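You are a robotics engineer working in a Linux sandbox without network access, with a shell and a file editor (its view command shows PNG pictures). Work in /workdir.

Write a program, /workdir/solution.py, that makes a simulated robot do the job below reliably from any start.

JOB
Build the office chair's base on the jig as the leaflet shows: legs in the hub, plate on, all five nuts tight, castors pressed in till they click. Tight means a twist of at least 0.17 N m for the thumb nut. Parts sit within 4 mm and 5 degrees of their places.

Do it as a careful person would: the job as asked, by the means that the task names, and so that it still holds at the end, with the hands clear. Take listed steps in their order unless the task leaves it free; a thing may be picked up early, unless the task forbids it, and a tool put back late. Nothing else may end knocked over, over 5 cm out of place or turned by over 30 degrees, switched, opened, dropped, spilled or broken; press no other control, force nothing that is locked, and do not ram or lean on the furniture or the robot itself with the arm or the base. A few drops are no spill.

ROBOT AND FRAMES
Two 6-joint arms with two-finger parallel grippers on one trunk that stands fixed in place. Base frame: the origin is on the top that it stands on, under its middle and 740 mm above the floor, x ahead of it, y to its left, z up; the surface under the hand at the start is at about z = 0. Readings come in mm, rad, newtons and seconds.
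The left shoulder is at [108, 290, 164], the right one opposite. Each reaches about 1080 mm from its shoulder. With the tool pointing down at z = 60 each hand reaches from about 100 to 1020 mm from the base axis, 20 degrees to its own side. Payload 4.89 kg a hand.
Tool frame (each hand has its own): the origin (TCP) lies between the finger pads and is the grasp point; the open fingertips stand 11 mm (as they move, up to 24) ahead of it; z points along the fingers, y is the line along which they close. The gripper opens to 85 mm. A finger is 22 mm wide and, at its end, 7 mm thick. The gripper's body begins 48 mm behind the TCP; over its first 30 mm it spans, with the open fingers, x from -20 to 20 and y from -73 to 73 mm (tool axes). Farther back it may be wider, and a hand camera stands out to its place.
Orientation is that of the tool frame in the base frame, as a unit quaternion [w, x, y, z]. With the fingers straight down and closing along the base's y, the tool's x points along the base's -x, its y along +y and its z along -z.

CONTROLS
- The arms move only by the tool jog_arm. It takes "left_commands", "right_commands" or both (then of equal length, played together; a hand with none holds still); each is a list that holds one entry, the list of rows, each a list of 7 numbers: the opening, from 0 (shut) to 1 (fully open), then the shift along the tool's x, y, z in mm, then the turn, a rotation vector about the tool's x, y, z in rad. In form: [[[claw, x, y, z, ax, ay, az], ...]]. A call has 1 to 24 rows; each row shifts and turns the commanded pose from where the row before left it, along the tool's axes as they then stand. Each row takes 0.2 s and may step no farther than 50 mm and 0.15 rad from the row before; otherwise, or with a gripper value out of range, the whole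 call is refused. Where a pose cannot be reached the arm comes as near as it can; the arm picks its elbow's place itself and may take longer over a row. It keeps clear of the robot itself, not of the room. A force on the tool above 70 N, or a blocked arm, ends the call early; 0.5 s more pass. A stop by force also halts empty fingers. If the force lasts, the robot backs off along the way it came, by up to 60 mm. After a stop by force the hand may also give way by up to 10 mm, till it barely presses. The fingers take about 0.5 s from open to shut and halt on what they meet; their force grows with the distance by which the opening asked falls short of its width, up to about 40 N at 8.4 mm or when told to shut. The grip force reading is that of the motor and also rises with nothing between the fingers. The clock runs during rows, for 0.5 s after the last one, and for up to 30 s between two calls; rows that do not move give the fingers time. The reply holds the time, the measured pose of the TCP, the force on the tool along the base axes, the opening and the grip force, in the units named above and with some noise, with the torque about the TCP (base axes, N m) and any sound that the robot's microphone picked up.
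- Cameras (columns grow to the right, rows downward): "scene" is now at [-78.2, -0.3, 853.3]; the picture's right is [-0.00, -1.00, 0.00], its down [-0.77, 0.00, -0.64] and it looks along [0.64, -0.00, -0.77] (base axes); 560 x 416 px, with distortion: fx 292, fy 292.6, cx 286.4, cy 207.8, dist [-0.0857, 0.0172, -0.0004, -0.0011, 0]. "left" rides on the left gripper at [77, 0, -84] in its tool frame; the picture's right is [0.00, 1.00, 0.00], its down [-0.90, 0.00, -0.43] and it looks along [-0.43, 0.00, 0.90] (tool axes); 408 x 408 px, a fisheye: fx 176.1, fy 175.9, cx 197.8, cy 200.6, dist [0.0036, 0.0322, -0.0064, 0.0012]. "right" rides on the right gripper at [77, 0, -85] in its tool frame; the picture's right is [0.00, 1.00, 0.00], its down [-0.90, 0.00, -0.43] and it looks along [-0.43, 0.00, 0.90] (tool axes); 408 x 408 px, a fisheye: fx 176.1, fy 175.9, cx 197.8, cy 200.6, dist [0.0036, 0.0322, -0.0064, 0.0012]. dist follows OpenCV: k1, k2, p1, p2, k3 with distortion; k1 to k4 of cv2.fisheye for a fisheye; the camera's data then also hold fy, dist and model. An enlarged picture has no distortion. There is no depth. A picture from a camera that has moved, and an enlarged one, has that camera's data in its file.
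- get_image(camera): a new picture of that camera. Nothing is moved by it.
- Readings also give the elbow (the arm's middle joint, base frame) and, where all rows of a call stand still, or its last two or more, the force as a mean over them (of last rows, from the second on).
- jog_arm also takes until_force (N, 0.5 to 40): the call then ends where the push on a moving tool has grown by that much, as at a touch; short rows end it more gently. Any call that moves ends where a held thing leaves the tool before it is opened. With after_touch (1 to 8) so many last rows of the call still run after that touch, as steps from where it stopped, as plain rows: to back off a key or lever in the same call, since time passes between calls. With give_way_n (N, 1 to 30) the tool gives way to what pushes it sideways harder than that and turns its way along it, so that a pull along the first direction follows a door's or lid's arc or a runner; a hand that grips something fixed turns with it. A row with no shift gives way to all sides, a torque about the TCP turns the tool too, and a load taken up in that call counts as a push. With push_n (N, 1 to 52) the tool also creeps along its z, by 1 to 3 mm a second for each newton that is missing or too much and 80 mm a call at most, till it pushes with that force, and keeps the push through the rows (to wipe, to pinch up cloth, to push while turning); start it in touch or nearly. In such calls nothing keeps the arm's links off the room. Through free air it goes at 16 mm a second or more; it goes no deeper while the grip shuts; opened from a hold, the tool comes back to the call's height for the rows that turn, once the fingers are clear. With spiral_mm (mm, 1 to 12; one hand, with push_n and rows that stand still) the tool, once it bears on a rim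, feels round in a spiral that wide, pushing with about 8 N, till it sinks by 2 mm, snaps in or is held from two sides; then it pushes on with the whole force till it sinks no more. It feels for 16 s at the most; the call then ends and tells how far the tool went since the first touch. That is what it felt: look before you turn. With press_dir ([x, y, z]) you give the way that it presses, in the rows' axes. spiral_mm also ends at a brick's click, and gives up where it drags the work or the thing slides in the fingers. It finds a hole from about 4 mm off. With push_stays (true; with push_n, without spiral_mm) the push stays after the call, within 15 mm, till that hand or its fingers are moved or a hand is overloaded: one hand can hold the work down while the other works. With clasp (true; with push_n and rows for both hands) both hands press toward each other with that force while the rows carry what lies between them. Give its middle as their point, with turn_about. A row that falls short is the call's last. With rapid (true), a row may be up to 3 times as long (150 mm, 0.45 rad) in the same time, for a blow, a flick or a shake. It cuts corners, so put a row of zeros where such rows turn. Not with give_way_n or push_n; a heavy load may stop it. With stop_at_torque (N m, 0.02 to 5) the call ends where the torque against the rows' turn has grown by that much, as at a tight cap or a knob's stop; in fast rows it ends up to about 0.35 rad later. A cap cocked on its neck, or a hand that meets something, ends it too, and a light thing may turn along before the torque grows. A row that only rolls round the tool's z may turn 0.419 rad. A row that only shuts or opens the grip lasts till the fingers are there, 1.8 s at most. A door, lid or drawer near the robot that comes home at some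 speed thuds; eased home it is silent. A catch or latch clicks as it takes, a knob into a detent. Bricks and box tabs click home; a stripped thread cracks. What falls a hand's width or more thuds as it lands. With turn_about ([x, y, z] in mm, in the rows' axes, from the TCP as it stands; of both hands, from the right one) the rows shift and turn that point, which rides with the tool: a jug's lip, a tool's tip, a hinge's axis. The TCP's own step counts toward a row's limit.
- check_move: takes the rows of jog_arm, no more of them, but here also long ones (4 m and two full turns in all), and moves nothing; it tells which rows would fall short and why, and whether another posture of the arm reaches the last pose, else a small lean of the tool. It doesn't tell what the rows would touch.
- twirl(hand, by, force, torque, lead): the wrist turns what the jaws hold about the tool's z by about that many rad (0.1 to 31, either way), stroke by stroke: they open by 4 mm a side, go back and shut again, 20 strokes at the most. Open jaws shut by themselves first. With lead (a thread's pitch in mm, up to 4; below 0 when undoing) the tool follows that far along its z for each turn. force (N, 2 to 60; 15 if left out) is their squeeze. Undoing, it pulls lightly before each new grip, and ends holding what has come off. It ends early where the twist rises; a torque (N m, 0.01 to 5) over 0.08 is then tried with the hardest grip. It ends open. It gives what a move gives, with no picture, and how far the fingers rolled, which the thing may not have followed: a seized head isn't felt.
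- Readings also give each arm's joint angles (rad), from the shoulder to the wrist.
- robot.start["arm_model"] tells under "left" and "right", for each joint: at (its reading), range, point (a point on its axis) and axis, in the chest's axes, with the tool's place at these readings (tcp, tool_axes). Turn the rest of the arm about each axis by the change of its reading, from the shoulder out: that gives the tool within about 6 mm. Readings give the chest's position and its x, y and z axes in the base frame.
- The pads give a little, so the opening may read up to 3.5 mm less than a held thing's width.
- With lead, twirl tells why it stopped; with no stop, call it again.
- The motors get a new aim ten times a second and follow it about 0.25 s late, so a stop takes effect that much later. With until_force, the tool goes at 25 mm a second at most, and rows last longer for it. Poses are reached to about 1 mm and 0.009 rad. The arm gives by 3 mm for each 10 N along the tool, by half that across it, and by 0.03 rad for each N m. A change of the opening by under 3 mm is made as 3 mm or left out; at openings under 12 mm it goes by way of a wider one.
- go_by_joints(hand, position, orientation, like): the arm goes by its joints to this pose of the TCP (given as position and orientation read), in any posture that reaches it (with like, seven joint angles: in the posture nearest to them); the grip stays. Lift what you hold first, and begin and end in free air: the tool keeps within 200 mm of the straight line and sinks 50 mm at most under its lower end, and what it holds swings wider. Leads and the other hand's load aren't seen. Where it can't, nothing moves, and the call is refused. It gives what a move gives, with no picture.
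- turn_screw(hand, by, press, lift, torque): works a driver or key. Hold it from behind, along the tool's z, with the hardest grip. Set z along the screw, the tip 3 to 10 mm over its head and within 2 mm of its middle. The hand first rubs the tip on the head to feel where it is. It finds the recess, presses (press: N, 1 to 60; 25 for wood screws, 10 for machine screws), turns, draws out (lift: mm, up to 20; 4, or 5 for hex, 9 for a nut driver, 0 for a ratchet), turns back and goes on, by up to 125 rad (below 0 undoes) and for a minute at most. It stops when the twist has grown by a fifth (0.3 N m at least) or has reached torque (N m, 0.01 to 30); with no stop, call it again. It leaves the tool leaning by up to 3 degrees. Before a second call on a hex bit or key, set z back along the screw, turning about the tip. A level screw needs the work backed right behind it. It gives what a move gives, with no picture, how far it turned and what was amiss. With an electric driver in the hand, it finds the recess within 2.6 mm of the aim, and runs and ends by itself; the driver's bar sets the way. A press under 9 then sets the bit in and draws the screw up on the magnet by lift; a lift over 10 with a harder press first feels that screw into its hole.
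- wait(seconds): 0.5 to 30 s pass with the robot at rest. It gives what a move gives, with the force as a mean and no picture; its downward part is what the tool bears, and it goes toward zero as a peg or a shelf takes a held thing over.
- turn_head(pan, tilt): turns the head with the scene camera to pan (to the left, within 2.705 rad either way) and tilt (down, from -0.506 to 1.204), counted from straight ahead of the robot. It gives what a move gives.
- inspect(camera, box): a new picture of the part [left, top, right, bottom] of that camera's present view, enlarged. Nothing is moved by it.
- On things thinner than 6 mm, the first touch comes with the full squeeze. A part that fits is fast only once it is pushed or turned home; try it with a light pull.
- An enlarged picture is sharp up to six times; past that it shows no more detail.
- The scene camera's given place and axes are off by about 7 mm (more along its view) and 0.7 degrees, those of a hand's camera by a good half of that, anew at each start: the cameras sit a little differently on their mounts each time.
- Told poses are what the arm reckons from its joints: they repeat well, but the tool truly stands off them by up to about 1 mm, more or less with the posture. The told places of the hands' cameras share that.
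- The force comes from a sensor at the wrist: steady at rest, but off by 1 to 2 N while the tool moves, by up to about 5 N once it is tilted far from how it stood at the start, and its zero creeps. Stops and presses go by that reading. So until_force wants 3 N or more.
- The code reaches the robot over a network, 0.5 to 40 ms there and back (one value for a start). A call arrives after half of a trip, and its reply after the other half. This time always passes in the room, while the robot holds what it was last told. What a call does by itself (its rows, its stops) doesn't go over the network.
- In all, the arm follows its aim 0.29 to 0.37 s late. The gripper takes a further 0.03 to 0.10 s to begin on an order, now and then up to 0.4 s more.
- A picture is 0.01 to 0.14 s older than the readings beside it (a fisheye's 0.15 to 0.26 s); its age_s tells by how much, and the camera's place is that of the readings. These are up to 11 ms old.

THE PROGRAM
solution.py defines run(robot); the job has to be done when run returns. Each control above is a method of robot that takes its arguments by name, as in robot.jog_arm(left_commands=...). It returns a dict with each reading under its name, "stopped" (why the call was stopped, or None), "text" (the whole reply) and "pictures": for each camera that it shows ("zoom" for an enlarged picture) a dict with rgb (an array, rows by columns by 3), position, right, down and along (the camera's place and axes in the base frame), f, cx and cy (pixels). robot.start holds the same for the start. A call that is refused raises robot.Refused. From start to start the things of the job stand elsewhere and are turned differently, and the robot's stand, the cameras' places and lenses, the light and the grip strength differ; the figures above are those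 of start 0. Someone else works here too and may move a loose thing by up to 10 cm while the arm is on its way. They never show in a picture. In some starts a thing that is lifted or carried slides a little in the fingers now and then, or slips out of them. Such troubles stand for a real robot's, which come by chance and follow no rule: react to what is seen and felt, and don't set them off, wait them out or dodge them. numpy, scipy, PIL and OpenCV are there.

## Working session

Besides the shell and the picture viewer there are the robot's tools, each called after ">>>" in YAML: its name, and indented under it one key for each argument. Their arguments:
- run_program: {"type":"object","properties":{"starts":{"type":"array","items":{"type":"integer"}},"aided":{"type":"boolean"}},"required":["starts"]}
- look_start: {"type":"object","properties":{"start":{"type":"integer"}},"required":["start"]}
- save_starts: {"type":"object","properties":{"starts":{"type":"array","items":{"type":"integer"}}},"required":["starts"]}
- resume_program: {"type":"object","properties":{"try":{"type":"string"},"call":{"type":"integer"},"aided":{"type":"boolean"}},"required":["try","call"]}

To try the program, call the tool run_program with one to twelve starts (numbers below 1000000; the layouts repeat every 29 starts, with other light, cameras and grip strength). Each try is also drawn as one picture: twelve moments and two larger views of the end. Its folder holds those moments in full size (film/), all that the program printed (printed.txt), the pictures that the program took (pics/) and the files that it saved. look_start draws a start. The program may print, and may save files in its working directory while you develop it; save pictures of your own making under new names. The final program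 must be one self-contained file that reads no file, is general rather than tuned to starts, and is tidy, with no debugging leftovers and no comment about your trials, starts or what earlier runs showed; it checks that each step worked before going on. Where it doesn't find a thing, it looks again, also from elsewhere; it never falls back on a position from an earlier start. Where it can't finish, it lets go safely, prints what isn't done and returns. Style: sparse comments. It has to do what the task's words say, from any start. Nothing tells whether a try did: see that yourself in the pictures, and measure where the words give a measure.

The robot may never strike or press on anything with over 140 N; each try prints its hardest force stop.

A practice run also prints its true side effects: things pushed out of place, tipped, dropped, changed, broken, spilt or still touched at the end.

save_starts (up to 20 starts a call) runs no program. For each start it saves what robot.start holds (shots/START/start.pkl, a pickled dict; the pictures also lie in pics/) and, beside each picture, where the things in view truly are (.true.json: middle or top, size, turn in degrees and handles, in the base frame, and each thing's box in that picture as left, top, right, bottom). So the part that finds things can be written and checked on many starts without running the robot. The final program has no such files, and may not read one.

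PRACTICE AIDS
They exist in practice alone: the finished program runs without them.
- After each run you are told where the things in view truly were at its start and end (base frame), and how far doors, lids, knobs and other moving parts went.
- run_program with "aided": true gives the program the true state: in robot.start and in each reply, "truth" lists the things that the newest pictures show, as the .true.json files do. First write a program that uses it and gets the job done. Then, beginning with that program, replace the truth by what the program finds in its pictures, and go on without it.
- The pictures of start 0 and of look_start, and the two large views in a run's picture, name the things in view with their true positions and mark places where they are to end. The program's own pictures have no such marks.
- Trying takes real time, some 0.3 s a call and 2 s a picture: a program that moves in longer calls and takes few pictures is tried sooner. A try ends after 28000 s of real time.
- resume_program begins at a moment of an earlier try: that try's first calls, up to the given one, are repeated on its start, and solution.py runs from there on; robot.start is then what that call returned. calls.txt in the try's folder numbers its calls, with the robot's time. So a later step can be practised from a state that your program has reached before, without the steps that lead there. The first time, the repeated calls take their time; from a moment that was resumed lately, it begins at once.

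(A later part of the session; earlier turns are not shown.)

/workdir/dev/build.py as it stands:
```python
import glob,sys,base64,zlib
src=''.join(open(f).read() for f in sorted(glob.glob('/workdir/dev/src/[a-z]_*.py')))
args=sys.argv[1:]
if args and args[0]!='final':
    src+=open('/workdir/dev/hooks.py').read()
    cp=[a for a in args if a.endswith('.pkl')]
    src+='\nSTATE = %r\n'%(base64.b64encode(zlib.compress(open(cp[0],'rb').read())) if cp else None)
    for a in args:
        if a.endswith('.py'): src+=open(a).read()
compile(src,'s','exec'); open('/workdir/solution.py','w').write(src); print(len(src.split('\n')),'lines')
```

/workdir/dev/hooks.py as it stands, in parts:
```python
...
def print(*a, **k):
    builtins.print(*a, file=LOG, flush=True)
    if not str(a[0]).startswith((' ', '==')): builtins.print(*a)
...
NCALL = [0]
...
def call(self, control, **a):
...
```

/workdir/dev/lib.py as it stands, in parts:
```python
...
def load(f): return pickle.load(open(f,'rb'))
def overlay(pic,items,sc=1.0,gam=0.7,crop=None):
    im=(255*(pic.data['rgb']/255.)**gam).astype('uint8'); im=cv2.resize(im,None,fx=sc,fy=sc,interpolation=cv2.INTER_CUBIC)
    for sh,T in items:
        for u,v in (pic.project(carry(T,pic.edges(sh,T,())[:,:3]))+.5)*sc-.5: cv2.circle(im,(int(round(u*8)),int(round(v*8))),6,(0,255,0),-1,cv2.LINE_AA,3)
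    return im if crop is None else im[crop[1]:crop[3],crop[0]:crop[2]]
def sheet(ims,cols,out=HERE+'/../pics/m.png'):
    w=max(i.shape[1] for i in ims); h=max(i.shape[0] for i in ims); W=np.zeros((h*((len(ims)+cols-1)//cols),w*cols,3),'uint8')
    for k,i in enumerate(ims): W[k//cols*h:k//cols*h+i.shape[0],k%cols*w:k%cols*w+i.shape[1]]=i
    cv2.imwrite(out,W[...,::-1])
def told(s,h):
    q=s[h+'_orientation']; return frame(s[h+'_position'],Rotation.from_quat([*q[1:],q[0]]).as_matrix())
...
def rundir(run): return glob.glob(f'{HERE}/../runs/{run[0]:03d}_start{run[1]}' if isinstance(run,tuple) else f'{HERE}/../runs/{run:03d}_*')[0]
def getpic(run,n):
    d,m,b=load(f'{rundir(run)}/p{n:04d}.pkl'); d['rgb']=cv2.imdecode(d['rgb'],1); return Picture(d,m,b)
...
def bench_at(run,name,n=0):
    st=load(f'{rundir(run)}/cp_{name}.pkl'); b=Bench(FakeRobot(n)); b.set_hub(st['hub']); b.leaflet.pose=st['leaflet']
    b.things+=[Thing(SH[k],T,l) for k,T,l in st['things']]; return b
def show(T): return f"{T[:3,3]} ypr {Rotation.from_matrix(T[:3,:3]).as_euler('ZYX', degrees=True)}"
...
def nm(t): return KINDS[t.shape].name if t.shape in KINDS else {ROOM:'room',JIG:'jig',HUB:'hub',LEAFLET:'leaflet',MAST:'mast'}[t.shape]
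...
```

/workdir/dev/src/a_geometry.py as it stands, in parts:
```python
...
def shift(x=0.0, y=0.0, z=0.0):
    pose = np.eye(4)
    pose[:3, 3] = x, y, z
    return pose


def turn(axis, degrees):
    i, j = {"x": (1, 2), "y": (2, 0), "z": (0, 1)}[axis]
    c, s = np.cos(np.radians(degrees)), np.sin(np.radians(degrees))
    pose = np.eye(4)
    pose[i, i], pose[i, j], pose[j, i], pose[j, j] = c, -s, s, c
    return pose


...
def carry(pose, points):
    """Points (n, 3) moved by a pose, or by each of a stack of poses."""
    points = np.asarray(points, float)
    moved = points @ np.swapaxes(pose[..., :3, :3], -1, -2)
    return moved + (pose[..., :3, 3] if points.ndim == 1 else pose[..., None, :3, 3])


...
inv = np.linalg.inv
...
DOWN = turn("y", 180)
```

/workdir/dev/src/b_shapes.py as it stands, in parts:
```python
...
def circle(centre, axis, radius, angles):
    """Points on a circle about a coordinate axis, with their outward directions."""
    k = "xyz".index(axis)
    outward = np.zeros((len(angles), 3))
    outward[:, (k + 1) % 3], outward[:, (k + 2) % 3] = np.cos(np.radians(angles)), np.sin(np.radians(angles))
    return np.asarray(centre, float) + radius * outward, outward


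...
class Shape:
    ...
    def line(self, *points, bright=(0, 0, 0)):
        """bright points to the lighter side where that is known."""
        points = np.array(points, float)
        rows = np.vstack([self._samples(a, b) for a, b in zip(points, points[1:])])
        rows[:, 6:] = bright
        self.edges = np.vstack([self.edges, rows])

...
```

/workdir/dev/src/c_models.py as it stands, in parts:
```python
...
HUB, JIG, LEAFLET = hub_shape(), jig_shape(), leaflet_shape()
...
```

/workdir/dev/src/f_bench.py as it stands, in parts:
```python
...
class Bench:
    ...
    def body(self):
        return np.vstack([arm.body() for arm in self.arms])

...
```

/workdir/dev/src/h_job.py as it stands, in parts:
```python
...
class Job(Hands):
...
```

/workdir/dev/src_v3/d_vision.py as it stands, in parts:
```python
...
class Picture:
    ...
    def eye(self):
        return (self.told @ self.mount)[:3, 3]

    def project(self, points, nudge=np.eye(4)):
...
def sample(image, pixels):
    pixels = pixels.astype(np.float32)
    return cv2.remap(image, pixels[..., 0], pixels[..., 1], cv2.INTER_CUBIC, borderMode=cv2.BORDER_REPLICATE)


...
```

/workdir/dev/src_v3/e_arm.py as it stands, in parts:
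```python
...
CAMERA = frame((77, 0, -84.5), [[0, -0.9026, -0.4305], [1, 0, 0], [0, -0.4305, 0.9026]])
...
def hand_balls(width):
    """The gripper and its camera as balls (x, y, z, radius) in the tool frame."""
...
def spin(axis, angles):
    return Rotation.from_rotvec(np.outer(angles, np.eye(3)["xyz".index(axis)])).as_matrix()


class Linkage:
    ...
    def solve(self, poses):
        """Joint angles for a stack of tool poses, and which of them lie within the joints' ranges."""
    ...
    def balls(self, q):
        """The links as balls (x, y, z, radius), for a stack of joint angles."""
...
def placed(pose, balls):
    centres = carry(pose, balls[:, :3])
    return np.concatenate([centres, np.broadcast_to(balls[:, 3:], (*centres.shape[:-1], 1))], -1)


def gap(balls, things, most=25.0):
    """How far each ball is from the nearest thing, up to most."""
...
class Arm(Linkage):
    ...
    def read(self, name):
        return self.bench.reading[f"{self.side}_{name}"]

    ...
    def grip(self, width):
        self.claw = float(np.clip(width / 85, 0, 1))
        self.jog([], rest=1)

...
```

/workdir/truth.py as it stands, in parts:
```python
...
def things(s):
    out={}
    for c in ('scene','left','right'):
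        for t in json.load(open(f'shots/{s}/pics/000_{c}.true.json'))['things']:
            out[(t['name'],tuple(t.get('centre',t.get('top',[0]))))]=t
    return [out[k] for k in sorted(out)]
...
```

View /workdir/runs/023_start5/film.png

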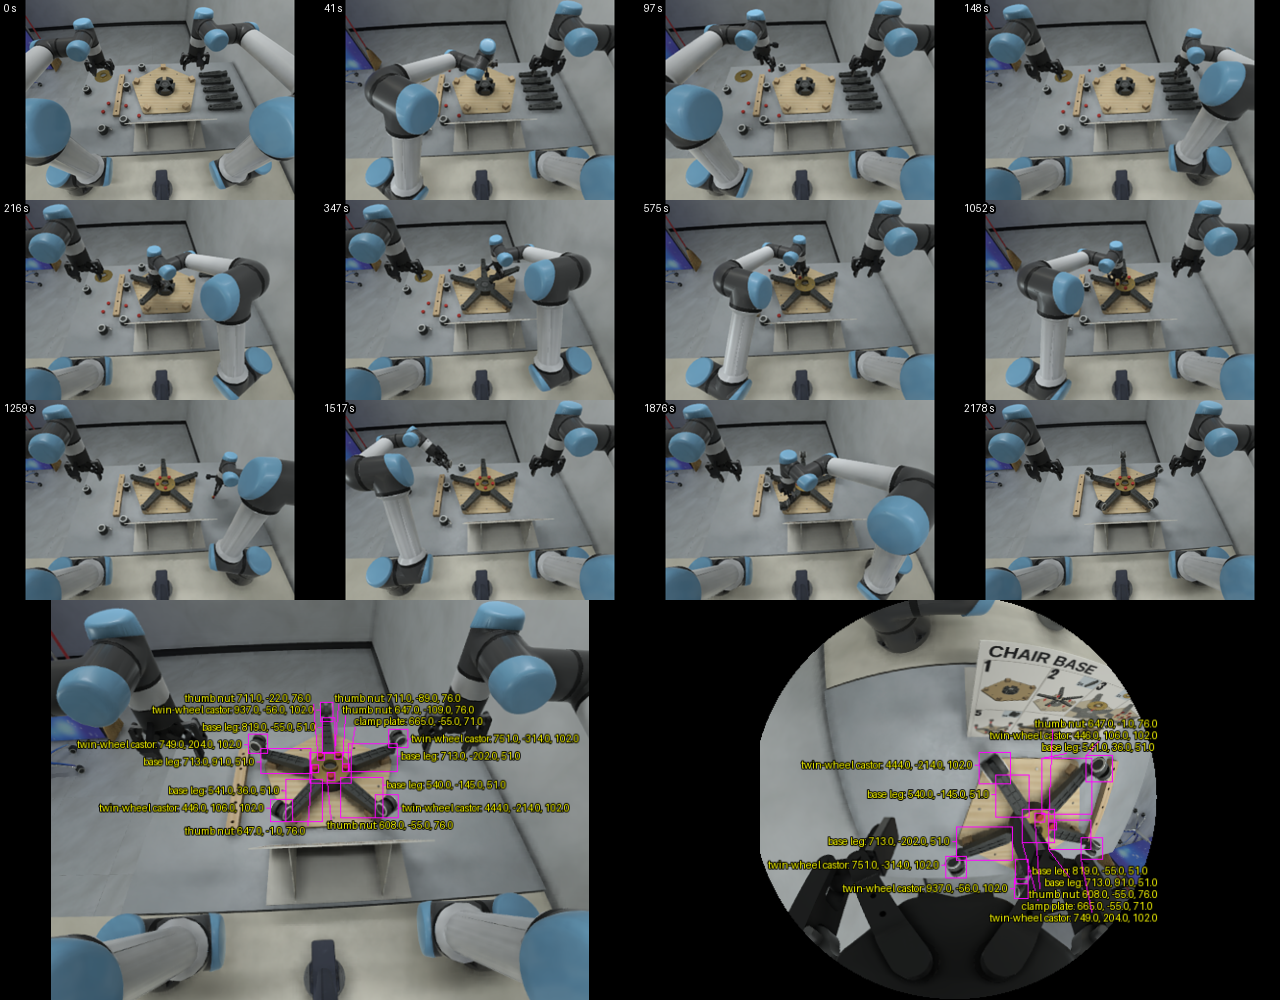

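```bash
cd /workdir/dev; cat > e13.py <<'E'
def run(robot):
    j = Job(robot); b = j.bench; b.things = [b.things[-1]]; a = b.right
    for roll in (0, 90, 45):
      for w in (1.0, 0.4):
        T = shift(330, 40, 440) @ turn('y', 45) @ turn('x', -90) @ turn('z', roll)
        a.claw = w
        q, ok = a.solve(T[None]); print(q, ok)
        if not ok[0]: T = T @ turn('z', 180); print(a.solve(T[None]))
        b.call('go_by_joints', hand='right', position=[float(v) for v in T[:3,3]], orientation=[float(v) for v in np.roll(Rotation.from_matrix(T[:3,:3]).as_quat(), 1)])
        a.aim = a.pose; a.grip(85 * w)
        p = Picture(b.lenses['scene'], np.eye(4), b.body()); u, v = p.project(carry(T, (0, 0, -90))[None])[0]
        Picture(b.call('inspect', camera='scene', box=[int(u-85), int(v-70), int(u+85), int(v+70)])['pictures']['zoom'], np.eye(4), b.body())
        pickle.dump((a.pose, a.width), open(f'tool{NCALL[0]}.pkl', 'wb'))
E
python3 build.py dev e13.py
```

```text
1749 lines
```

>>> run_program:
  starts: [0]

```text
start 0: the program ran to its end; ended at 17 s after 18 calls; force stops 0; side effects: none; picture: runs/024_start0/film.png
truly, at the start (base frame, mm): base leg middle [790.0, -306.0, 17.0], turned 90.0 degrees; base leg middle [710.0, -306.0, 17.0], turned 90.0 degrees; base leg middle [630.0, -306.0, 17.0], turned 90.0 degrees; base leg middle [550.0, -306.0, 17.0], turned 90.0 degrees; base leg middle [470.0, -306.0, 17.0], turned 90.0 degrees; clamp plate middle [833.0, 612.0, 9.0], turned 4.0 degrees; twin-wheel castor middle [876.0, 476.0, 24.0], turned -68.0 degrees; thumb nut middle [632.0, 356.0, 11.0], turned -167.0 degrees; twin-wheel castor middle [308.0, 387.0, 24.0], turned -107.0 degrees; thumb nut middle [466.0, 577.0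, 11.0], turned -141.0 degrees; twin-wheel castor middle [802.0, 313.0, 24.0], turned 127.0 degrees; thumb nut middle [502.0, 526.0, 11.0], turned -102.0 degrees; twin-wheel castor middle [681.0, 544.0, 24.0], turned -8.0 degrees; thumb nut middle [691.0, 346.0, 11.0], turned 41.0 degrees; twin-wheel castor middle [557.0, 368.0, 24.0], turned -153.0 degrees; thumb nut middle [446.0, 341.0, 11.0], turned -142.0 degrees
truly, at the end (base frame, mm): base leg middle [790.0, -306.0, 17.0], turned 90.0 degrees; base leg middle [710.0, -306.0, 17.0], turned 90.0 degrees; base leg middle [630.0, -306.0, 17.0], turned 90.0 degrees; base leg middle [550.0, -306.0, 17.0], turned 90.0 degrees; base leg middle [470.0, -306.0, 17.0], turned 90.0 degrees; clamp plate middle [833.0, 612.0, 9.0], turned 4.0 degrees; twin-wheel castor middle [876.0, 476.0, 24.0], turned -68.0 degrees; thumb nut middle [632.0, 356.0, 11.0], turned -167.0 degrees; twin-wheel castor middle [308.0, 387.0, 24.0], turned -107.0 degrees; thumb nut middle [466.0, 577.0, 11.0], turned -141.0 degrees; twin-wheel castor middle [802.0, 313.0, 24.0], turned 127.0 degrees; thumb nut middle [502.0, 526.0, 11.0], turned -102.0 degrees; twin-wheel castor middle [681.0, 544.0, 24.0], turned -8.0 degrees; thumb nut middle [691.0, 346.0, 11.0], turned 41.0 degrees; twin-wheel castor middle [557.0, 368.0, 24.0], turned -153.0 degrees; thumb nut middle [446.0, 341.0, 11.0], turned -142.0 degrees
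[[ 0.3  0.   2.2  3.8  0.3 -0.8]] [False]
(array([[0.3, 0. , 2.2, 3.8, 0.3, 2.4]]), array([False]))
[[ 0.3  0.   2.2  3.8  0.3 -0.8]] [False]
(array([[0.3, 0. , 2.2, 3.8, 0.3, 2.4]]), array([False]))
[[0.3 0.  2.2 3.8 0.3 0.8]] [False]
(array([[ 0.3,  0. ,  2.2,  3.8,  0.3, -2.4]]), array([False]))
[[0.3 0.  2.2 3.8 0.3 0.8]] [False]
(array([[ 0.3,  0. ,  2.2,  3.8,  0.3, -2.4]]), array([False]))
[[0.3 0.  2.2 3.8 0.3 0. ]] [False]
(array([[0.3, 0. , 2.2, 3.8, 0.3, 3.1]]), array([False]))
[[0.3 0.  2.2 3.8 0.3 0. ]] [False]
(array([[0.3, 0. , 2.2, 3.8, 0.3, 3.1]]), array([False]))
```

```bash
cd /workdir/dev; cat > t23.py <<'E'
from lib import *
ims=[]
for n in (3,9,15,6,12,18):
    p=getpic(24,n); T,w=load(f'{rundir(24)}/tool{n}.pkl'); im=overlay(p,[],1.0,0.5); print(im.shape)
    for x,y,z,r in placed(T,hand_balls(w)):
        u,v=p.project(np.array([[x,y,z]]))[0]; cv2.circle(im,(int(u),int(v)),int(r*p.data['f']/carry(inv(p.told),np.array([x,y,z]))[2]),(0,255,0),1)
    ims.append(im)
sheet(ims,3)
E
python3 t23.py
```

```text
(414, 560, 3)
(414, 560, 3)
(414, 560, 3)
(414, 560, 3)
(414, 560, 3)
(414, 560, 3)
```

View /workdir/pics/m.png

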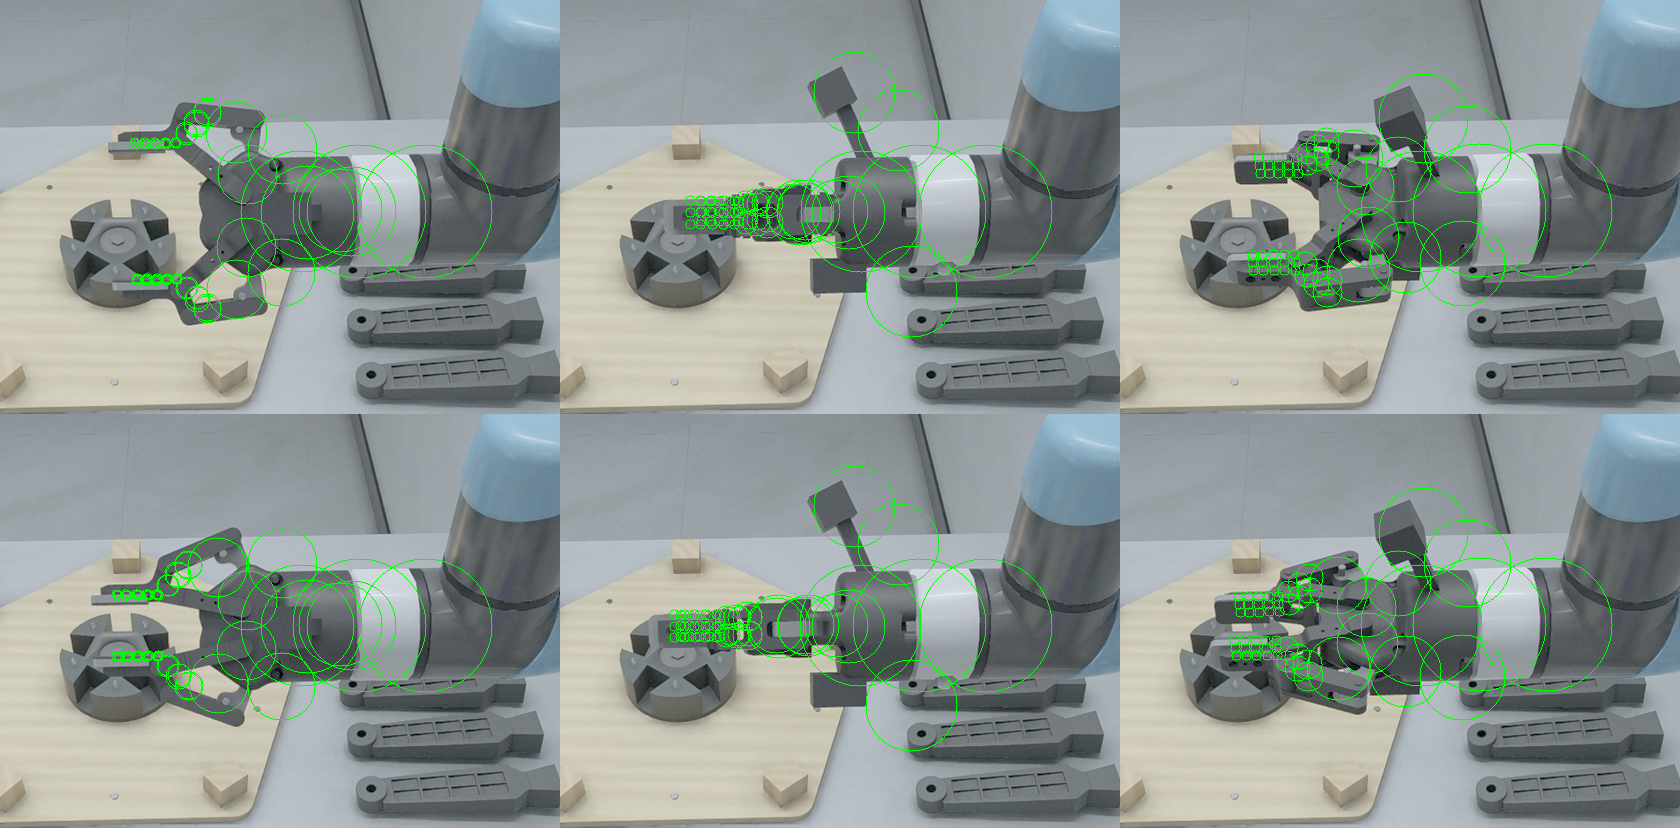

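```bash
cd /workdir/dev; cat > t23.py <<'E'
from lib import *
ims=[]
def rect(n,ax,off):
    p=getpic(24,n); T,w=load(f'{rundir(24)}/tool{n}.pkl')
    zs=np.arange(40,-220,-1/3); ys=np.arange(-100,110,1/3)
    P=np.zeros((len(ys),len(zs),3)); P[...,2]=zs; P[...,ax]=ys[:,None]
    im=(255*(sample(p.data['rgb'],p.project(carry(T,P)+off))/255)**.45).astype('uint8').copy()
    for z in range(40,-220,-20): cv2.line(im,((40-z)*3,0),((40-z)*3,8),(255,0,0),1); cv2.putText(im,str(z),((40-z)*3,20),0,.35,(255,0,0))
    for y in range(-100,110,20): cv2.line(im,(0,(y+100)*3),(8,(y+100)*3),(255,0,0),1); cv2.putText(im,str(y),(10,(y+100)*3+4),0,.35,(255,0,0))
    for b in hand_balls(w): cv2.circle(im,(int((40-b[2])*3),int((b[ax]+100)*3)),int(b[3]*3),(0,255,0),1)
    return im
off=np.array([0,13.,0])+np.array([-.77,0,-.64])*1.5+np.array([.64,0,-.77])*-12
sheet([rect(3,1,off),rect(9,0,off),rect(6,1,off),rect(12,0,off)],2)
E
python3 t23.py
```

```text
(no output)
```

View /workdir/pics/m.png

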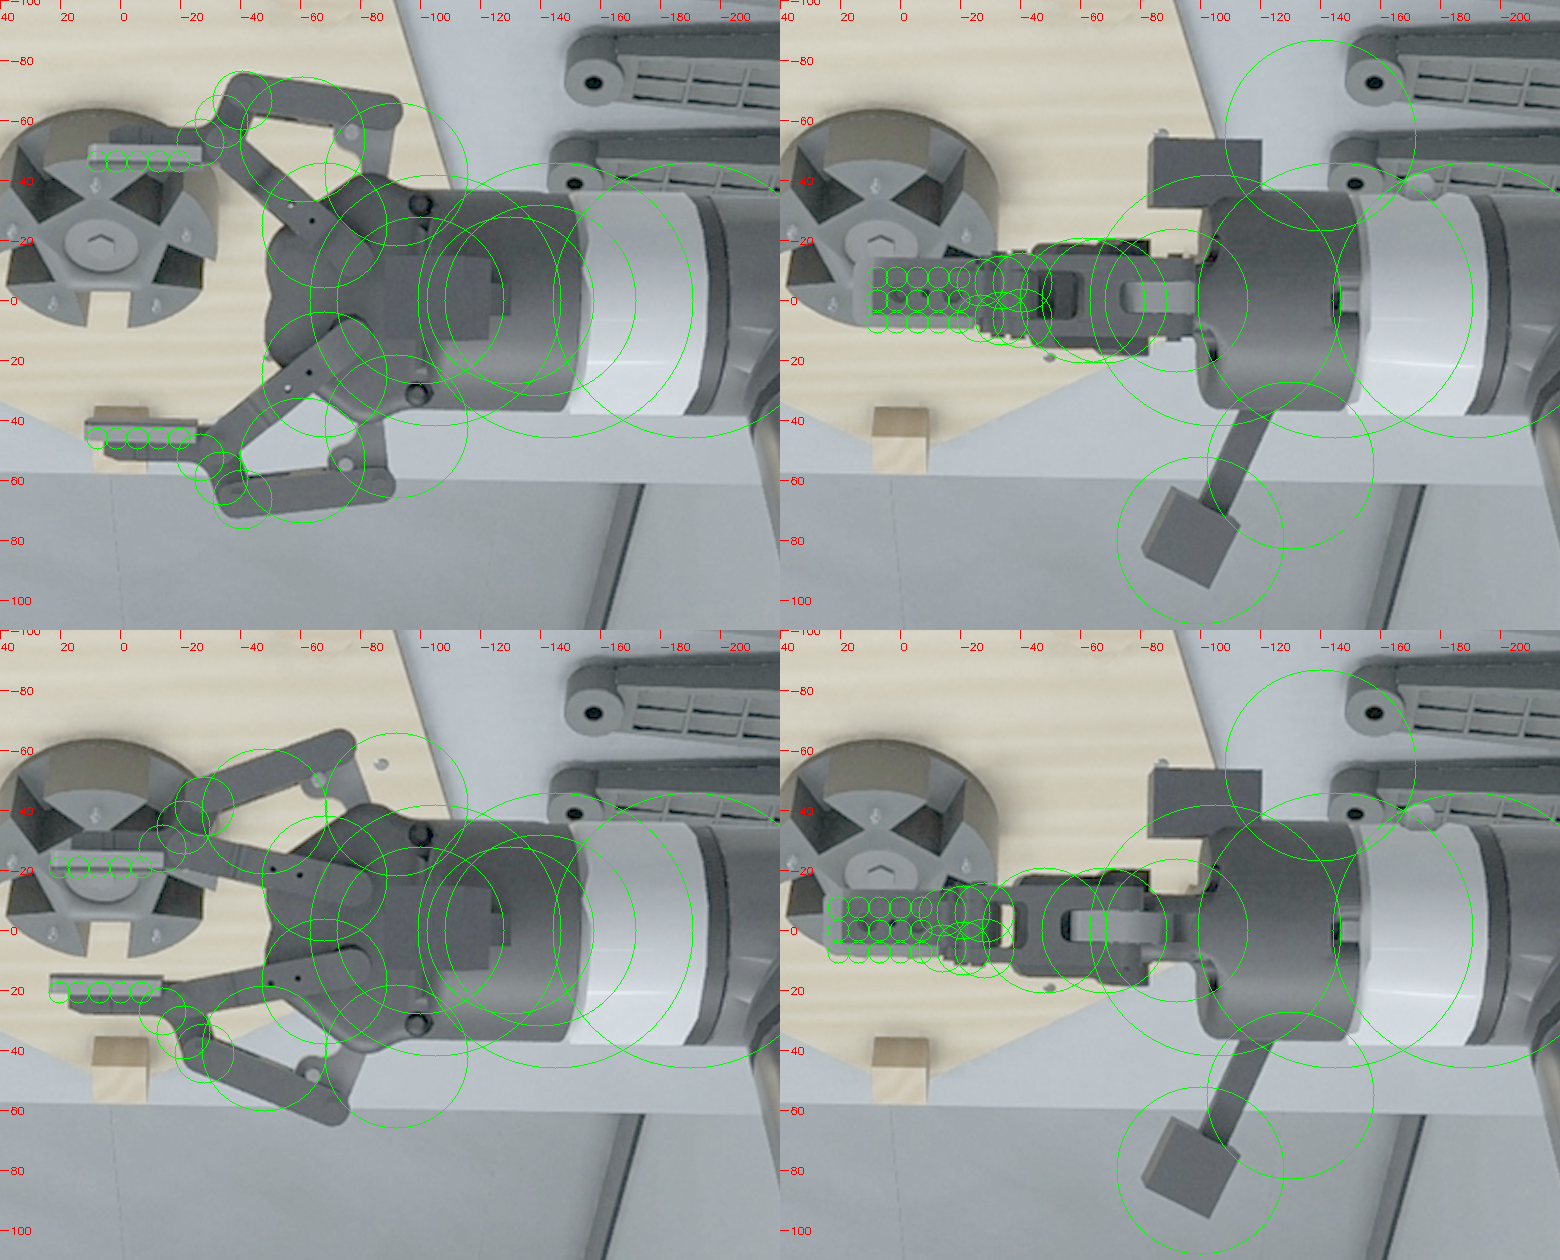

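```bash
cd /workdir/runs; cat 023_start6/printed.txt | cut -c1-150; grep -n -v -e 'study castor' 023_start6/log.txt | sed -n '/== castor 2/,/== tidying/p' | sed 's/.hardest press of base, trunk or arm so far: 39 N.,* *//' | cut -c1-215 | awk '/castor [0-9]: /{for(i=NR-9;i<NR;i++) if(i>last) print buf[i]; print; last=NR; n=3; next} n>0{print; n--; last=NR} {buf[NR]=$0}' | head -90
```

```text
thumb nut 2: the thumb nut does not lie in its seat
castor 1: the left hand has lost its load
castor 1: the castor is caught
castor 2: the left arm was stopped: stopped in row 8 (left hand): the held thing left the tool; the commanded pose is now the measured one
castor 3: the castor is caught
castor 3: the fingers met something by the castor
castor 3: the castor does not lie in its seat
castor 5: the castor does not show clearly in the fingers
The base is built.
301:== castor 2 call 438 t=1610.8 real 2096 missing [0, 0, 0, 0]
303:    recognise castor [442, 444] -> [457.5 369.3  25. ] ypr [133.3  -0.6  90.4] 0.81 147 | est-true [ 0.6 -0.1  1.1] yaw 133.0 tilt 90 5.0s
304:  take #444 left castor at [457.6 396.9  25.1] cost 9.6 w 57 g [20.   5.7 34.7] ypr [ 90.  45. 180.] to seat [561.  144.6  82.7] ypr [-36.1   0.    0. ]
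305:    glance castor [446] [ 0.2 -0.1 -0.  -0.1 -0.4 -0.4] 0.92 88 | est-true [ 0.8 -0.2  1. ] yaw 133.0 tilt 90
306:   -> width 57.1
307:  insert #449 
308:    #450 t=1639.2 jog_arm {} p=[511.8, 342.0, 107.2] F=[0.9, 2.0, 1.2] w=0.0 g=29.1 ['stopped in row 8 (left hand): the held thing left the tool']
309:castor 2: the left arm was stopped: stopped in row 8 (left hand): the held thing left the tool; the commanded pose is now the measured one
310:  look_at #450 [511.8 342.    0. ] 300
311:    recognise castor [453] -> [450.3 263.3  19.4] ypr [124.1  44.7   0.3] 0.79 84 | est-true [0.9 0.2 0.8] yaw 124.0 tilt 45 1.9s
313:    recognise castor [456, 458] -> [450.4 263.4  19.7] ypr [123.9  45.5  -0. ] 0.84 162 | est-true [1.  0.3 0.8] yaw 124.0 tilt 45 3.7s
341:  press_home #495 
342:    #496 t=1743.9 jog_arm {'push_n': 16} p=[846.7, -256.4, 124.0] F=[-3.6, -0.9, 15.7] w=48.1 g=37.8 ['heard: snap', ]
343:    #497 t=1745.8 jog_arm {'push_n': 2} p=[846.7, -256.3, 124.1] F=[0.0, -0.4, 1.8] w=48.1 g=37.3 []
344:== castor 3 call 499 t=1748.9 real 2281 missing [0, 0, 0, 0]
346:    recognise castor [503, 505] -> [861.7 240.1  25.5] ypr [55.6 -0.1 90.3] 0.87 166 | est-true [ 0.7 -1.1  1.5] yaw 56.0 tilt 90 6.6s
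347:  take #505 left castor at [888.7 245.8  25.4] cost 12.9 w 53.5 g [20.   8.8 35. ] ypr [180.  35. -90.] to table [814.9 514.7  24. ] ypr [180.   0.  90.]
348:    glance castor [508] [ 0.5  0.9  0.4  0.2 -1.1  0.1] 0.83 59 | est-true [ 1.2 -0.2  1.8] yaw 56.0 tilt 90
349:   -> width 53.1
350:    #511 t=1781.2 jog_arm {'until_force': 14} p=[902.4, 237.0, 67.1] F=[3.2, 2.5, -1.2] w=53.1 g=37.4 ['stopped in row 10 (left hand): TOUCH']
351:castor 3: the castor is caught
352:  look_at #513 [902.  236.1   0. ] 300
354:    recognise castor [518, 520] -> [662.5 438.   25.1] ypr [11.  -0.4 90.1] 0.85 154 | est-true [0.8 0.2 1.2] yaw 11.0 tilt 90 5.9s
355:  take #520 left castor at [685.8 423.2  25.2] cost 4.0 w 57 g [20.  4. 36.] ypr [ 90.  30. 180.] to seat [844.2 236.   82.7] ypr [71.9  0.   0. ]
356:    glance castor [523] [ 0.4 -0.3 -0.2  0.  -0.2 -0.2] 0.84 91 | est-true [ 1.2 -0.1  1. ] yaw 11.0 tilt 90
357:    #524 t=1808.2 jog_arm {'until_force': 8} p=[690.4, 402.7, 31.3] F=[-1.3, 2.6, 1.8] w=69.3 g=0.1 ['stopped in row 11 (left hand): TOUCH']
358:castor 3: the fingers met something by the castor
359:  look_at #525 [698.3 360.1   0. ] 300
361:    recognise castor [530, 532] -> [662.8 438.   24.9] ypr [11.1 -0.4 90.2] 0.84 155 | est-true [1.1 0.2 0.9] yaw 11.0 tilt 90 3.4s
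362:  take #532 left castor at [686.1 423.2  24.9] cost 5.7 w 53.5 g [23.6  6.2 40.1] ypr [ 119.8   35.4 -135.3] to seat [844.2 236.   82.7] ypr [71.9  0.   0. ]
363:    glance castor [534] [ 0.4 -0.1 -0.1 -0.   0.   0. ] 0.86 82 | est-true [1.5 0.1 0.9] yaw 11.0 tilt 90
364:   -> width 53.1
365:  insert #537 
366:    fitted castor [540] [ 0.1 -1.3  0.4  1.7  1.   2. ] 0.85 59 | est-true [-0.8  0.6  0.4] yaw 71.0 tilt 0
367:    hover leg [540] [-2.7 -0.9  0.  -0.   0.   0.4] 0.89 31 | est-true [-0.1 -0.3  1.9] yaw 73.0 tilt 0
368:    #542 t=1846.3 jog_arm {'until_force': 5} p=[841.4, 261.1, 125.6] F=[0.5, -0.8, -0.2] w=53.1 g=37.6 ['stopped in row 13 (left hand): TOUCH']
369:   -> depth [-1.6  3.2  3.3  0.2  0.1  0.5]
370:    glance castor [545] [-2.8 -0.   1.7  3.5 -1.1 -0.2] 0.82 61 | est-true [-0.4  1.   0.4] yaw 71.0 tilt 0
371:castor 3: the castor does not lie in its seat
372:  look_at #545 [813.7 291.4   0. ] 300
374:    recognise castor [550, 552] -> [842.7 240.1  82.7] ypr [71.  -8.3  0.6] 0.83 138 | est-true [0.4 2.2 1.4] yaw 71.0 tilt 0 6.7s
375:  take #552 left castor at [850.4 255.  101.7] cost 0.0 w 48.0 g [12.   0.  42.9] ypr [180.   0. 180.] to table [844.2 236.   82.7] ypr [71.9  0.   0. ]
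424:  take #622 left castor at [915.1 244.1  25.1] cost 14.0 w 53.5 g [20.   8.8 35. ] ypr [ -0. -55.  90.] to table [789.8 464.7  24. ] ypr [180.   0.  90.]
425:    glance castor [624] [-0.6  0.1  0.4  0.1  0.2  0.2] 0.79 76 | est-true [ 0.5 -0.7  1.5] yaw 78.0 tilt 90
426:   -> width 53.1
427:  set_down #627 
428:    fitted castor [629] [ 1.2 -0.1 -0.2  0.5  1.1  0.1] 0.36 -24 | est-true [-1.  -1.1  3. ] yaw 179.0 tilt 90
429:    fitted castor [629] [ 0.4  0.3 -0.2 -0.5  0.6  0. ] 0.30 -33 | est-true [-0.2 -3.1  0.9] yaw 179.0 tilt 90
430:    fitted castor [629] [-0.8  1.5  2.2  0.8  0.9  0.6] 0.42 -10 | est-true [ 3.8 -9.3 -5.7] yaw 179.0 tilt 90
431:    fitted castor [629] [ 0.1  0.1  0.5  0.2 -0.1  1.3] 0.43 -7 | est-true [ 2.9 -8.2 -3.5] yaw 179.0 tilt 90
432:    fitted castor [629] [ 1.9 -0.9 -1.8 -0.1  1.1  0.2] 0.37 -24 | est-true [ 3.  -6.8 -7.6] yaw 179.0 tilt 90
433:castor 5: the castor does not show clearly in the fingers
434:  lay_down #629 
435:    #632 t=2049.2 jog_arm {'until_force': 4} p=[956.0, 466.5, 60.4] F=[1.8, 0.6, 2.7] w=53.1 g=38.1 ['stopped in row 5 (left hand): TOUCH']
436:  look_at #634 [956.2 466.4   0. ] 300
```

```bash
cd /workdir/runs; sed -n '/== castor 1/,/== castor 2/p' 023_start6/log.txt | grep -v -e 'study castor' | sed 's/.hardest press of base, trunk or arm so far: 39 N.,* *//' | cut -c1-215 | head -20; grep -n -m2 'hardest press' 023_start6/log.txt | cut -c1-200; grep -l 'hardest press' 023_*/log.txt; for s in 2 4 5 8 9 10; do grep -m1 -h 'hardest press' 023_start$s/log.txt | cut -c1-200; done; echo; cat 023_start8/printed.txt | cut -c1-150; grep -B7 'does not lie' 023_start8/log.txt | cut -c1-215
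```

```text
== castor 1 call 345 t=1374.5 real 1780 missing [0, 0, 0, 0]
  make_room #345 cost 48.8
  slide_leaflet #345 
  take #345 right leaflet at [416.2 -30.5 131.6] 
   -> width 3.2
    find_leaflet leaflet [358, 361] [ 0.5  6.1 -0.1  0.3  0.1  0.4] 0.37 -23 [ 505.9 -156.7   -0.2] ypr [-2.7  0.1  0.3]
    recognise castor [364, 366] -> [457.9 368.3  24.9] ypr [135.5   0.3  90. ] 0.76 128 | est-true [ 0.9 -0.1  0.8] yaw 136.0 tilt 90 3.7s
  take #366 left castor at [457.  396.   24.8] cost 13.8 w 57 g [20.  4. 36.] ypr [ 90.  30. 180.] to seat [844.2 236.   82.7] ypr [71.9  0.   0. ]
    glance castor [368] [-0.3  0.4 -0.   0.1  0.2  0.2] 0.86 95 | est-true [0.7 0.3 0.8] yaw 136.0 tilt 90
   -> width 57.7
    #371 t=1445.2 jog_arm {'until_force': 14} p=[468.9, 409.0, 78.8] F=[0.8, 1.6, 1.1] w=3.2 g=4.2 ['stopped in row 11 (left hand): the held thing left the tool']
castor 1: the left hand has lost its load
  look_at #371 [468.9 409.    0. ] 300
    recognise castor [374] -> [458.1 369.4  25.6] ypr [134.   -1.7  90.8] 0.88 83 | est-true [0.8 0.  2. ] yaw 133.0 tilt 90 3.2s
    recognise castor [377, 379] -> [586.2 190.7  24.9] ypr [167.8  -0.6  90.5] 0.83 156 | est-true [0.6 0.5 0.9] yaw 167.0 tilt 90 5.7s
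  take #379 left castor at [570.6 213.5  25. ] cost 13.9 w 57 g [20.  7. 33.] ypr [ -90.  -60. -180.] to seat [561.  144.6  82.7] ypr [-126.1    0.     0. ]
    glance castor [382] [ 0.4 -0.3  0.3 -0.4 -0.3 -0.5] 0.93 108 | est-true [1.  0.2 1.3] yaw 167.0 tilt 90
   -> width 57.1
  insert #385 
    fitted castor [388] [ 0.2  0.9  0.6 -0.4 -0.7  0. ] 0.79 62 | est-true [ 1.4 -0.1  1.3] yaw -126.0 tilt 1
72:    #123 t=258.8 jog_arm {'until_force': 5} p=[876.3, -5.2, 70.3] F=[0.5, -1.2, -3.8] w=47.3 g=37.4 ['the right upper arm leant on something, up to 39 N', 'hardest press of base, trunk or arm so fa
73:    #124 t=266.5 jog_arm {'push_n': 11, 'spiral_mm': 4} p=[875.4, -5.8, 62.4] F=[0.1, -2.7, -2.5] w=47.3 g=37.6 ['the right tool went since the first touch: [-0.8, -0.7, -2.7]', 'the right upper ar
023_start6/log.txt
023_start7/log.txt

thumb nut 3: the thumb nut is no longer where it was
castor 3: the castor does not lie in its seat
castor 5: the castor does not lie in its seat
The base is built.
   -> width 57.2
  insert #467 
    fitted castor [469] [ 0.6  0.2  1.3 -0.4 -0.9 -0.5] 0.95 77 | est-true [0.3 0.2 1.1] yaw 72.0 tilt 1
    hover leg [469] [0.1 0.2 0.  0.  0.  0.1] 0.97 75 | est-true [ 0.2 -0.5  1.9] yaw 72.0 tilt 0
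    #471 t=1667.6 jog_arm {'until_force': 5} p=[745.5, 205.9, 121.2] F=[0.5, 2.2, -1.0] w=57.2 g=37.4 ['stopped in row 13 (left hand): TOUCH']
   -> depth [-0.1  0.1  3.9  0.   0.1  0.1]
    glance castor [474] [ 2.1 -0.9 -1.2  1.6 -0.3 -0.5] 0.38 -20 | est-true [ 1.9 -1.1 -2.5] yaw 72.0 tilt 0
castor 3: the castor does not lie in its seat
--
   -> width 57.2
  insert #592 
    fitted castor [596] [ 0.8  0.9  1.5 -0.2 -1.3  0.2] 0.95 75 | est-true [ 0.4 -0.5  1.6] yaw 144.0 tilt 2
    hover leg [596] [ 2.1 -0.3  0.   0.   0.  -0. ] 0.93 69 | est-true [1.  0.9 1.9] yaw 144.0 tilt 0
    #598 t=1953.3 jog_arm {'until_force': 5} p=[442.8, 101.1, 120.5] F=[2.6, 2.7, 1.2] w=57.2 g=38.2 ['stopped in row 13 (left hand): TOUCH']
   -> depth [-2.  -0.6  3.4 -0.2 -0.   0. ]
    glance castor [601] [ 1.2 -0.2  0.5  0.9  1.6  0.4] 0.37 -19 | est-true [-0.4  0.7 -0.8] yaw 144.0 tilt 0
castor 5: the castor does not lie in its seat
```

```bash
cd /workdir/runs; grep -n -B6 -A3 -m1 'leant' 023_start6/log.txt | cut -c1-330; grep -c leant 023_*/log.txt; grep -n -B5 -A3 -m1 'leant' 023_start7/log.txt | cut -c1-330; grep -h -o "the [a-z ]* leant[^']*" 0*/log.txt | sort | uniq -c
```

```text
66-  take #113 right leg at [ 810.5 -405.3   17.7] cost 0.9 w 47.3 g [109.9   0.    0.8] ypr [180.  10. 180.] to seat [765.5  -4.6  62. ] ypr [-0.1  0.   0. ]
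67-    glance leg [115] [ 0.1  0.3  0.3  0.1 -0.1  0. ] 0.92 110 | est-true [0.6 1.  0.9] yaw 90.0 tilt 10
68-   -> width 47.3
69-  insert #118 
70-    fitted leg [121] [-0.7  0.4 -0.  -0.1  0.4 -0. ] 0.74 55 | est-true [0.8 0.4 1.3] yaw 0.0 tilt 0
71-    hover hub [121] [-0.2  0.1 -0.1 -0.  -0.  -0.3] 0.80 51 
72:    #123 t=258.8 jog_arm {'until_force': 5} p=[876.3, -5.2, 70.3] F=[0.5, -1.2, -3.8] w=47.3 g=37.4 ['the right upper arm leant on something, up to 39 N', 'hardest press of base, trunk or arm so far: 39 N', 'stopped in row 19 (right hand): TOUCH']
73-    #124 t=266.5 jog_arm {'push_n': 11, 'spiral_mm': 4} p=[875.4, -5.8, 62.4] F=[0.1, -2.7, -2.5] w=47.3 g=37.6 ['the right tool went since the first touch: [-0.8, -0.7, -2.7]', 'the right upper arm leant on something, up to 37 N', 'hardest press of base, trunk or arm so far: 39 N', 'stopped in row 6 (right hand): it sank and
74-   -> depth [-0.6  0.6 -2.  -0.1 -1.  -0.6]
75-    glance leg [127] [ 0.1 -1.4 -0.9  0.1 -0.2 -0.8] 0.94 109 | est-true [ 1.4 -0.3  1. ] yaw -1.0 tilt 0
023_start10/log.txt:0
023_start11/log.txt:0
023_start12/log.txt:0
023_start13/log.txt:0
023_start2/log.txt:0
023_start3/log.txt:0
023_start4/log.txt:0
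023_start5/log.txt:0
023_start6/log.txt:4
023_start7/log.txt:2
023_start8/log.txt:0
023_start9/log.txt:1
72-    glance leg [115] [-0.3  0.1  0.1  0.3 -0.  -0. ] 0.89 103 | est-true [1.5 0.5 1.4] yaw 90.0 tilt 10
73-   -> width 47.3
74-  insert #118 
75-    fitted leg [122] [ 0.7 -0.  -0.2  0.2  0.1  0.2] 0.81 52 | est-true [1.4 0.2 1.7] yaw 0.0 tilt 1
76-    hover hub [122] [-0.4  0.   0.1 -0.   0.  -0.3] 0.92 64 
77:    #124 t=277.8 jog_arm {'until_force': 5} p=[875.5, -4.6, 82.6] F=[-1.0, -0.7, -3.4] w=47.3 g=48.3 ['the right upper arm leant on something, up to 23 N', 'stopped in row 14 (right hand): TOUCH']
78-    #125 t=285.4 jog_arm {'push_n': 11, 'spiral_mm': 4} p=[874.2, -5.0, 63.5] F=[0.2, 1.1, -2.0] w=47.3 g=47.9 ['the right tool went since the first touch: [-1.3, -0.5, -2.8]', 'the right upper arm leant on something, up to 36 N', 'hardest press of base, trunk or arm so far: 36 N', 'stopped in row 6 (right hand): it sank and 
79-   -> depth [-1.   0.7 -2.3 -0.  -1.5 -0.6]
80-    glance leg [128] [-0.4 -1.1 -0.3  0.3 -0.2 -0.6] 0.93 105 | est-true [1.5 0.3 1.6] yaw -1.0 tilt 0
      1 the left upper arm leant on something, up to 13 N
      1 the left upper arm leant on something, up to 14 N
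      1 the left upper arm leant on something, up to 4 N
      1 the right upper arm leant on something, up to 23 N
      1 the right upper arm leant on something, up to 36 N
      1 the right upper arm leant on something, up to 37 N
      1 the right upper arm leant on something, up to 39 N
```

```bash
cd /workdir/runs; grep -h leant 023_start6/log.txt 023_start9/log.txt | cut -c1-190; cd ../dev; cat > t22.py <<'E'
from lib import *
import json
for run,name,side,n,pos in (((23,6),'leg3','right',121,(876.3,-5.2,70.3)),((23,7),'leg3','right',122,(875.5,-4.6,82.6))):
    b=bench_at(run,name); print(show(b.hub.pose),show(b.leaflet.pose)); a=getattr(b,side)
    p=getpic(run,n); T=p.told@inv(CAMERA); T[:3,3]=pos; q,ok=a.solve(T[None]); print(show(T),q)
    A=a.balls(q)[0]
    for t in b.things:
        ga=gap(A,[t],60.)
        if ga.min()<50: print('    ',nm(t),ga.round(0)[:13],A[ga.argmin()])
E
python3 t22.py
```

```text
    #123 t=258.8 jog_arm {'until_force': 5} p=[876.3, -5.2, 70.3] F=[0.5, -1.2, -3.8] w=47.3 g=37.4 ['the right upper arm leant on something, up to 39 N', 'hardest press of base, trunk or ar
    #124 t=266.5 jog_arm {'push_n': 11, 'spiral_mm': 4} p=[875.4, -5.8, 62.4] F=[0.1, -2.7, -2.5] w=47.3 g=37.6 ['the right tool went since the first touch: [-0.8, -0.7, -2.7]', 'the right u
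    #283 t=917.5 twirl {'hand': 'left', 'by': 31.0, 'lead': 1.0, 'torque': 0.26} p=[810.9, -39.2, 97.8] F=[0.9, 0.7, 0.8] w=36.0 g=0.1 ['the left upper arm leant on something, up to 13 N', '
    #284 t=985.6 twirl {'hand': 'left', 'by': 28.413845396000774, 'lead': 1.0, 'torque': 0.26} p=[810.9, -39.4, 96.5] F=[0.7, 1.6, 0.4] w=36.0 g=0.1 ['the left upper arm leant on something, 
    #393 t=1500.3 jog_arm {'until_force': 5} p=[978.4, 46.0, 127.2] F=[-2.9, -0.9, 1.6] w=48.0 g=43.9 ['the left upper arm leant on something, up to 4 N', 'stopped in row 13 (left hand): TOU
[765.46  -4.57  62.  ] ypr [-0.11  0.    0.  ] [511.07 -33.     0.01] ypr [-1.52  0.03  0.  ]
[876.3  -5.2  70.3] ypr [ 179.68   10.03 -179.86] [[0.34 1.12 0.6  1.88 1.63 0.34]]
     leaflet [60. 60. 60. 60. 60. 47. 28. 17. 18. 35. 27. 27. 60.] [ 311.21 -184.89  317.61   52.  ]
[766.09  -4.64  62.  ] ypr [0. 0. 0.] [519.97  -7.     0.19] ypr [-3.76 -0.09  0.02]
[875.5  -4.6  82.6] ypr [179.93  10.06 179.98] [[0.34 1.11 0.59 1.86 1.63 0.34]]
     leaflet [60. 60. 60. 60. 60. 49. 31. 21. 23. 52. 31. 31. 60.] [ 309.62 -185.43  321.01   52.  ]
```

```bash
cd /workdir/dev; cat > t22.py <<'E'
from lib import *
import json,re
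def rel(a,q,leaf):
    pts=carry(leaf,np.c_[np.full(421,-152.5),np.arange(-210,211),np.full(421,263)])
    L=(carry(a.mirror,pts)-a.shoulder)@spin('z',q[:,0])[0]@spin('y',q[:,1])[0]   # x: perpendicular, y: lateral, z: along
    return L
for run,name,side,n,pos in (((23,6),'leg3','right',121,(876.3,-5.2,70.3)),((23,6),'leg3','right',121,(875.4, -5.8, 62.4)),((23,7),'leg3','right',122,(875.5,-4.6,82.6)),((23,6),'thumbnut3','left',274,(810.9,-39.2,97.8)),((23,9),'castor1','left',391,(978.4,46,127.2))):
    b=bench_at(run,name); a=getattr(b,side)
    if run[1]==9: b=bench_at(run,'castor2')
    n=max(k for k in range(n+1) if os.path.exists(f'{rundir(run)}/p{k:04d}.pkl'))
    p=getpic(run,n); T=p.told@inv(CAMERA); T[:3,3]=pos
    if 'nut' in name: T[:3,:3]=DOWN[:3,:3]
    q,ok=a.solve(T[None]); print(show(T),q,show(b.leaflet.pose))
    L=rel(a,q,b.leaflet.pose); print('   gap',gap(a.balls(q)[0],[b.leaflet],60.).min().round())
    print('  ',[tuple(int(v) for v in L[np.argmin(abs(L[:,1]-y))]) for y in (60,80,100,120,140,160,180,200)])
E
python3 t22.py
```

```text
[876.3  -5.2  70.3] ypr [ 179.68   10.03 -179.86] [[0.34 1.12 0.6  1.88 1.63 0.34]] [511.07 -33.     0.01] ypr [-1.52  0.03  0.  ]
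   gap 17.0
   [(58, 73, 346), (59, 79, 348), (63, 100, 355), (66, 119, 362), (69, 140, 369), (73, 159, 376), (76, 179, 382), (79, 200, 389)]
[875.4  -5.8  62.4] ypr [ 179.68   10.03 -179.86] [[0.34 1.12 0.62 1.9  1.63 0.34]] [511.07 -33.     0.01] ypr [-1.52  0.03  0.  ]
   gap 16.0
   [(58, 73, 346), (59, 79, 348), (62, 100, 355), (66, 119, 362), (69, 140, 369), (72, 160, 376), (76, 179, 382), (79, 200, 389)]
[875.5  -4.6  82.6] ypr [179.93  10.06 179.98] [[0.34 1.11 0.59 1.86 1.63 0.34]] [519.97  -7.     0.19] ypr [-3.76 -0.09  0.02]
   gap 21.0
   [(67, 103, 355), (67, 103, 355), (67, 103, 355), (70, 119, 361), (74, 140, 369), (78, 160, 377), (82, 179, 384), (85, 199, 392)]
[810.9 -39.2  97.8] ypr [180.   0. 180.] [[0.4  1.1  0.52 1.62 1.57 0.4 ]] [511.07 -33.     0.01] ypr [-1.52  0.03  0.  ]
   gap 34.0
   [(81, 103, 377), (81, 103, 377), (81, 103, 377), (84, 119, 382), (88, 140, 390), (91, 160, 396), (95, 179, 403), (98, 200, 410)]
[978.4  46.  127.2] ypr [ 179.82   30.29 -179.98] [[0.29 1.18 0.5  2.19 1.71 0.25]] [479.63 -52.53   0.33] ypr [ 7.03 -0.15  0.02]
   gap 14.0
   [(28, 203, 325), (28, 203, 325), (28, 203, 325), (28, 203, 325), (28, 203, 325), (28, 203, 325), (28, 203, 325), (28, 203, 325)]
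```

```bash
cd /workdir/dev; grep -h find_leaflet ../runs/023_start{6,7,9}/log.txt | cut -c1-160; cat > t23.py <<'E'
from lib import *
import re
ims=[]
for run in ((23,6),(23,7)):
    ns=re.findall(r'find_leaflet leaflet \[(\d+), (\d+)\]',open(rundir(run)+'/log.txt').read())[1]
    b=bench_at(run,'leg1')
    for n in ns:
        p=getpic(run,int(n)); ims.append(overlay(p,[(LEAFLET,b.leaflet.pose)],1.6))
sheet(ims,2)
E
python3 t23.py
```

```text
    find_leaflet leaflet [0, 0, 0] [-0.4 -0.2  0.2  0.2  0.5  0.5] 0.41 -41 [506.4 -32.   -0.7] ypr [-2.2  0.5  0.2]
    find_leaflet leaflet [3, 6] [ 1.4  2.8 -0.   0.   0.3  0.2] 0.40 -13 [508.8 -29.9  -0.4] ypr [-2.5  0.3  0. ]
    find_leaflet leaflet [37, 40] [-4.4 -1.6  0.1  0.   0.   1.6] 0.72 36 [511.1 -33.    0. ] ypr [-1.5  0.   0. ]
    find_leaflet leaflet [358, 361] [ 0.5  6.1 -0.1  0.3  0.1  0.4] 0.37 -23 [ 505.9 -156.7   -0.2] ypr [-2.7  0.1  0.3]
    find_leaflet leaflet [698, 701] [ 5.4  0.3  0.1 -0.1 -0.1  1.6] 0.59 21 [511.2 -41.3   0.3] ypr [-1.6 -0.1 -0.1]
    find_leaflet leaflet [0, 0, 0] [ 4.2  7.5  0.  -0.   0.1 -1.2] 0.54 16 [515.7  -8.1  -0.2] ypr [-3.3  0.1 -0. ]
    find_leaflet leaflet [3, 6] [-3.2  7.5 -0.1  0.   0.4  0.8] 0.38 -32 [517.8  -4.7  -0.9] ypr [-4.3  0.4  0. ]
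    find_leaflet leaflet [37, 40] [ 3.7 -1.1  0.   0.  -0.1 -0.8] 0.83 53 [520.   -7.    0.2] ypr [-3.8 -0.1  0. ]
    find_leaflet leaflet [0, 0, 0] [-2.3 -0.6  0.1  0.2  0.4  0.5] 0.49 -16 [480.6  21.2  -0.6] ypr [6.7 0.4 0.2]
    find_leaflet leaflet [3, 6] [-4.4  7.3 -0.1 -0.2  0.1  1.5] 0.44 -8 [479.1  30.1  -0.3] ypr [ 7.7  0.1 -0.2]
    find_leaflet leaflet [39, 42] [-3.7  0.8  0.   0.1  0.2  0.9] 0.77 41 [481.3  27.3  -0.3] ypr [6.9 0.2 0.1]
    find_leaflet leaflet [345, 348] [ 3.2 -4.2  0.1  0.  -0.1 -2. ] 0.87 59 [479.6 -52.5   0.3] ypr [ 7.  -0.1  0. ]
    find_leaflet leaflet [580, 583] [-5.3  0.8  0.1  0.1 -0.1  1.2] 0.76 44 [480.3  27.9   0.2] ypr [ 7.3 -0.1  0.1]
```

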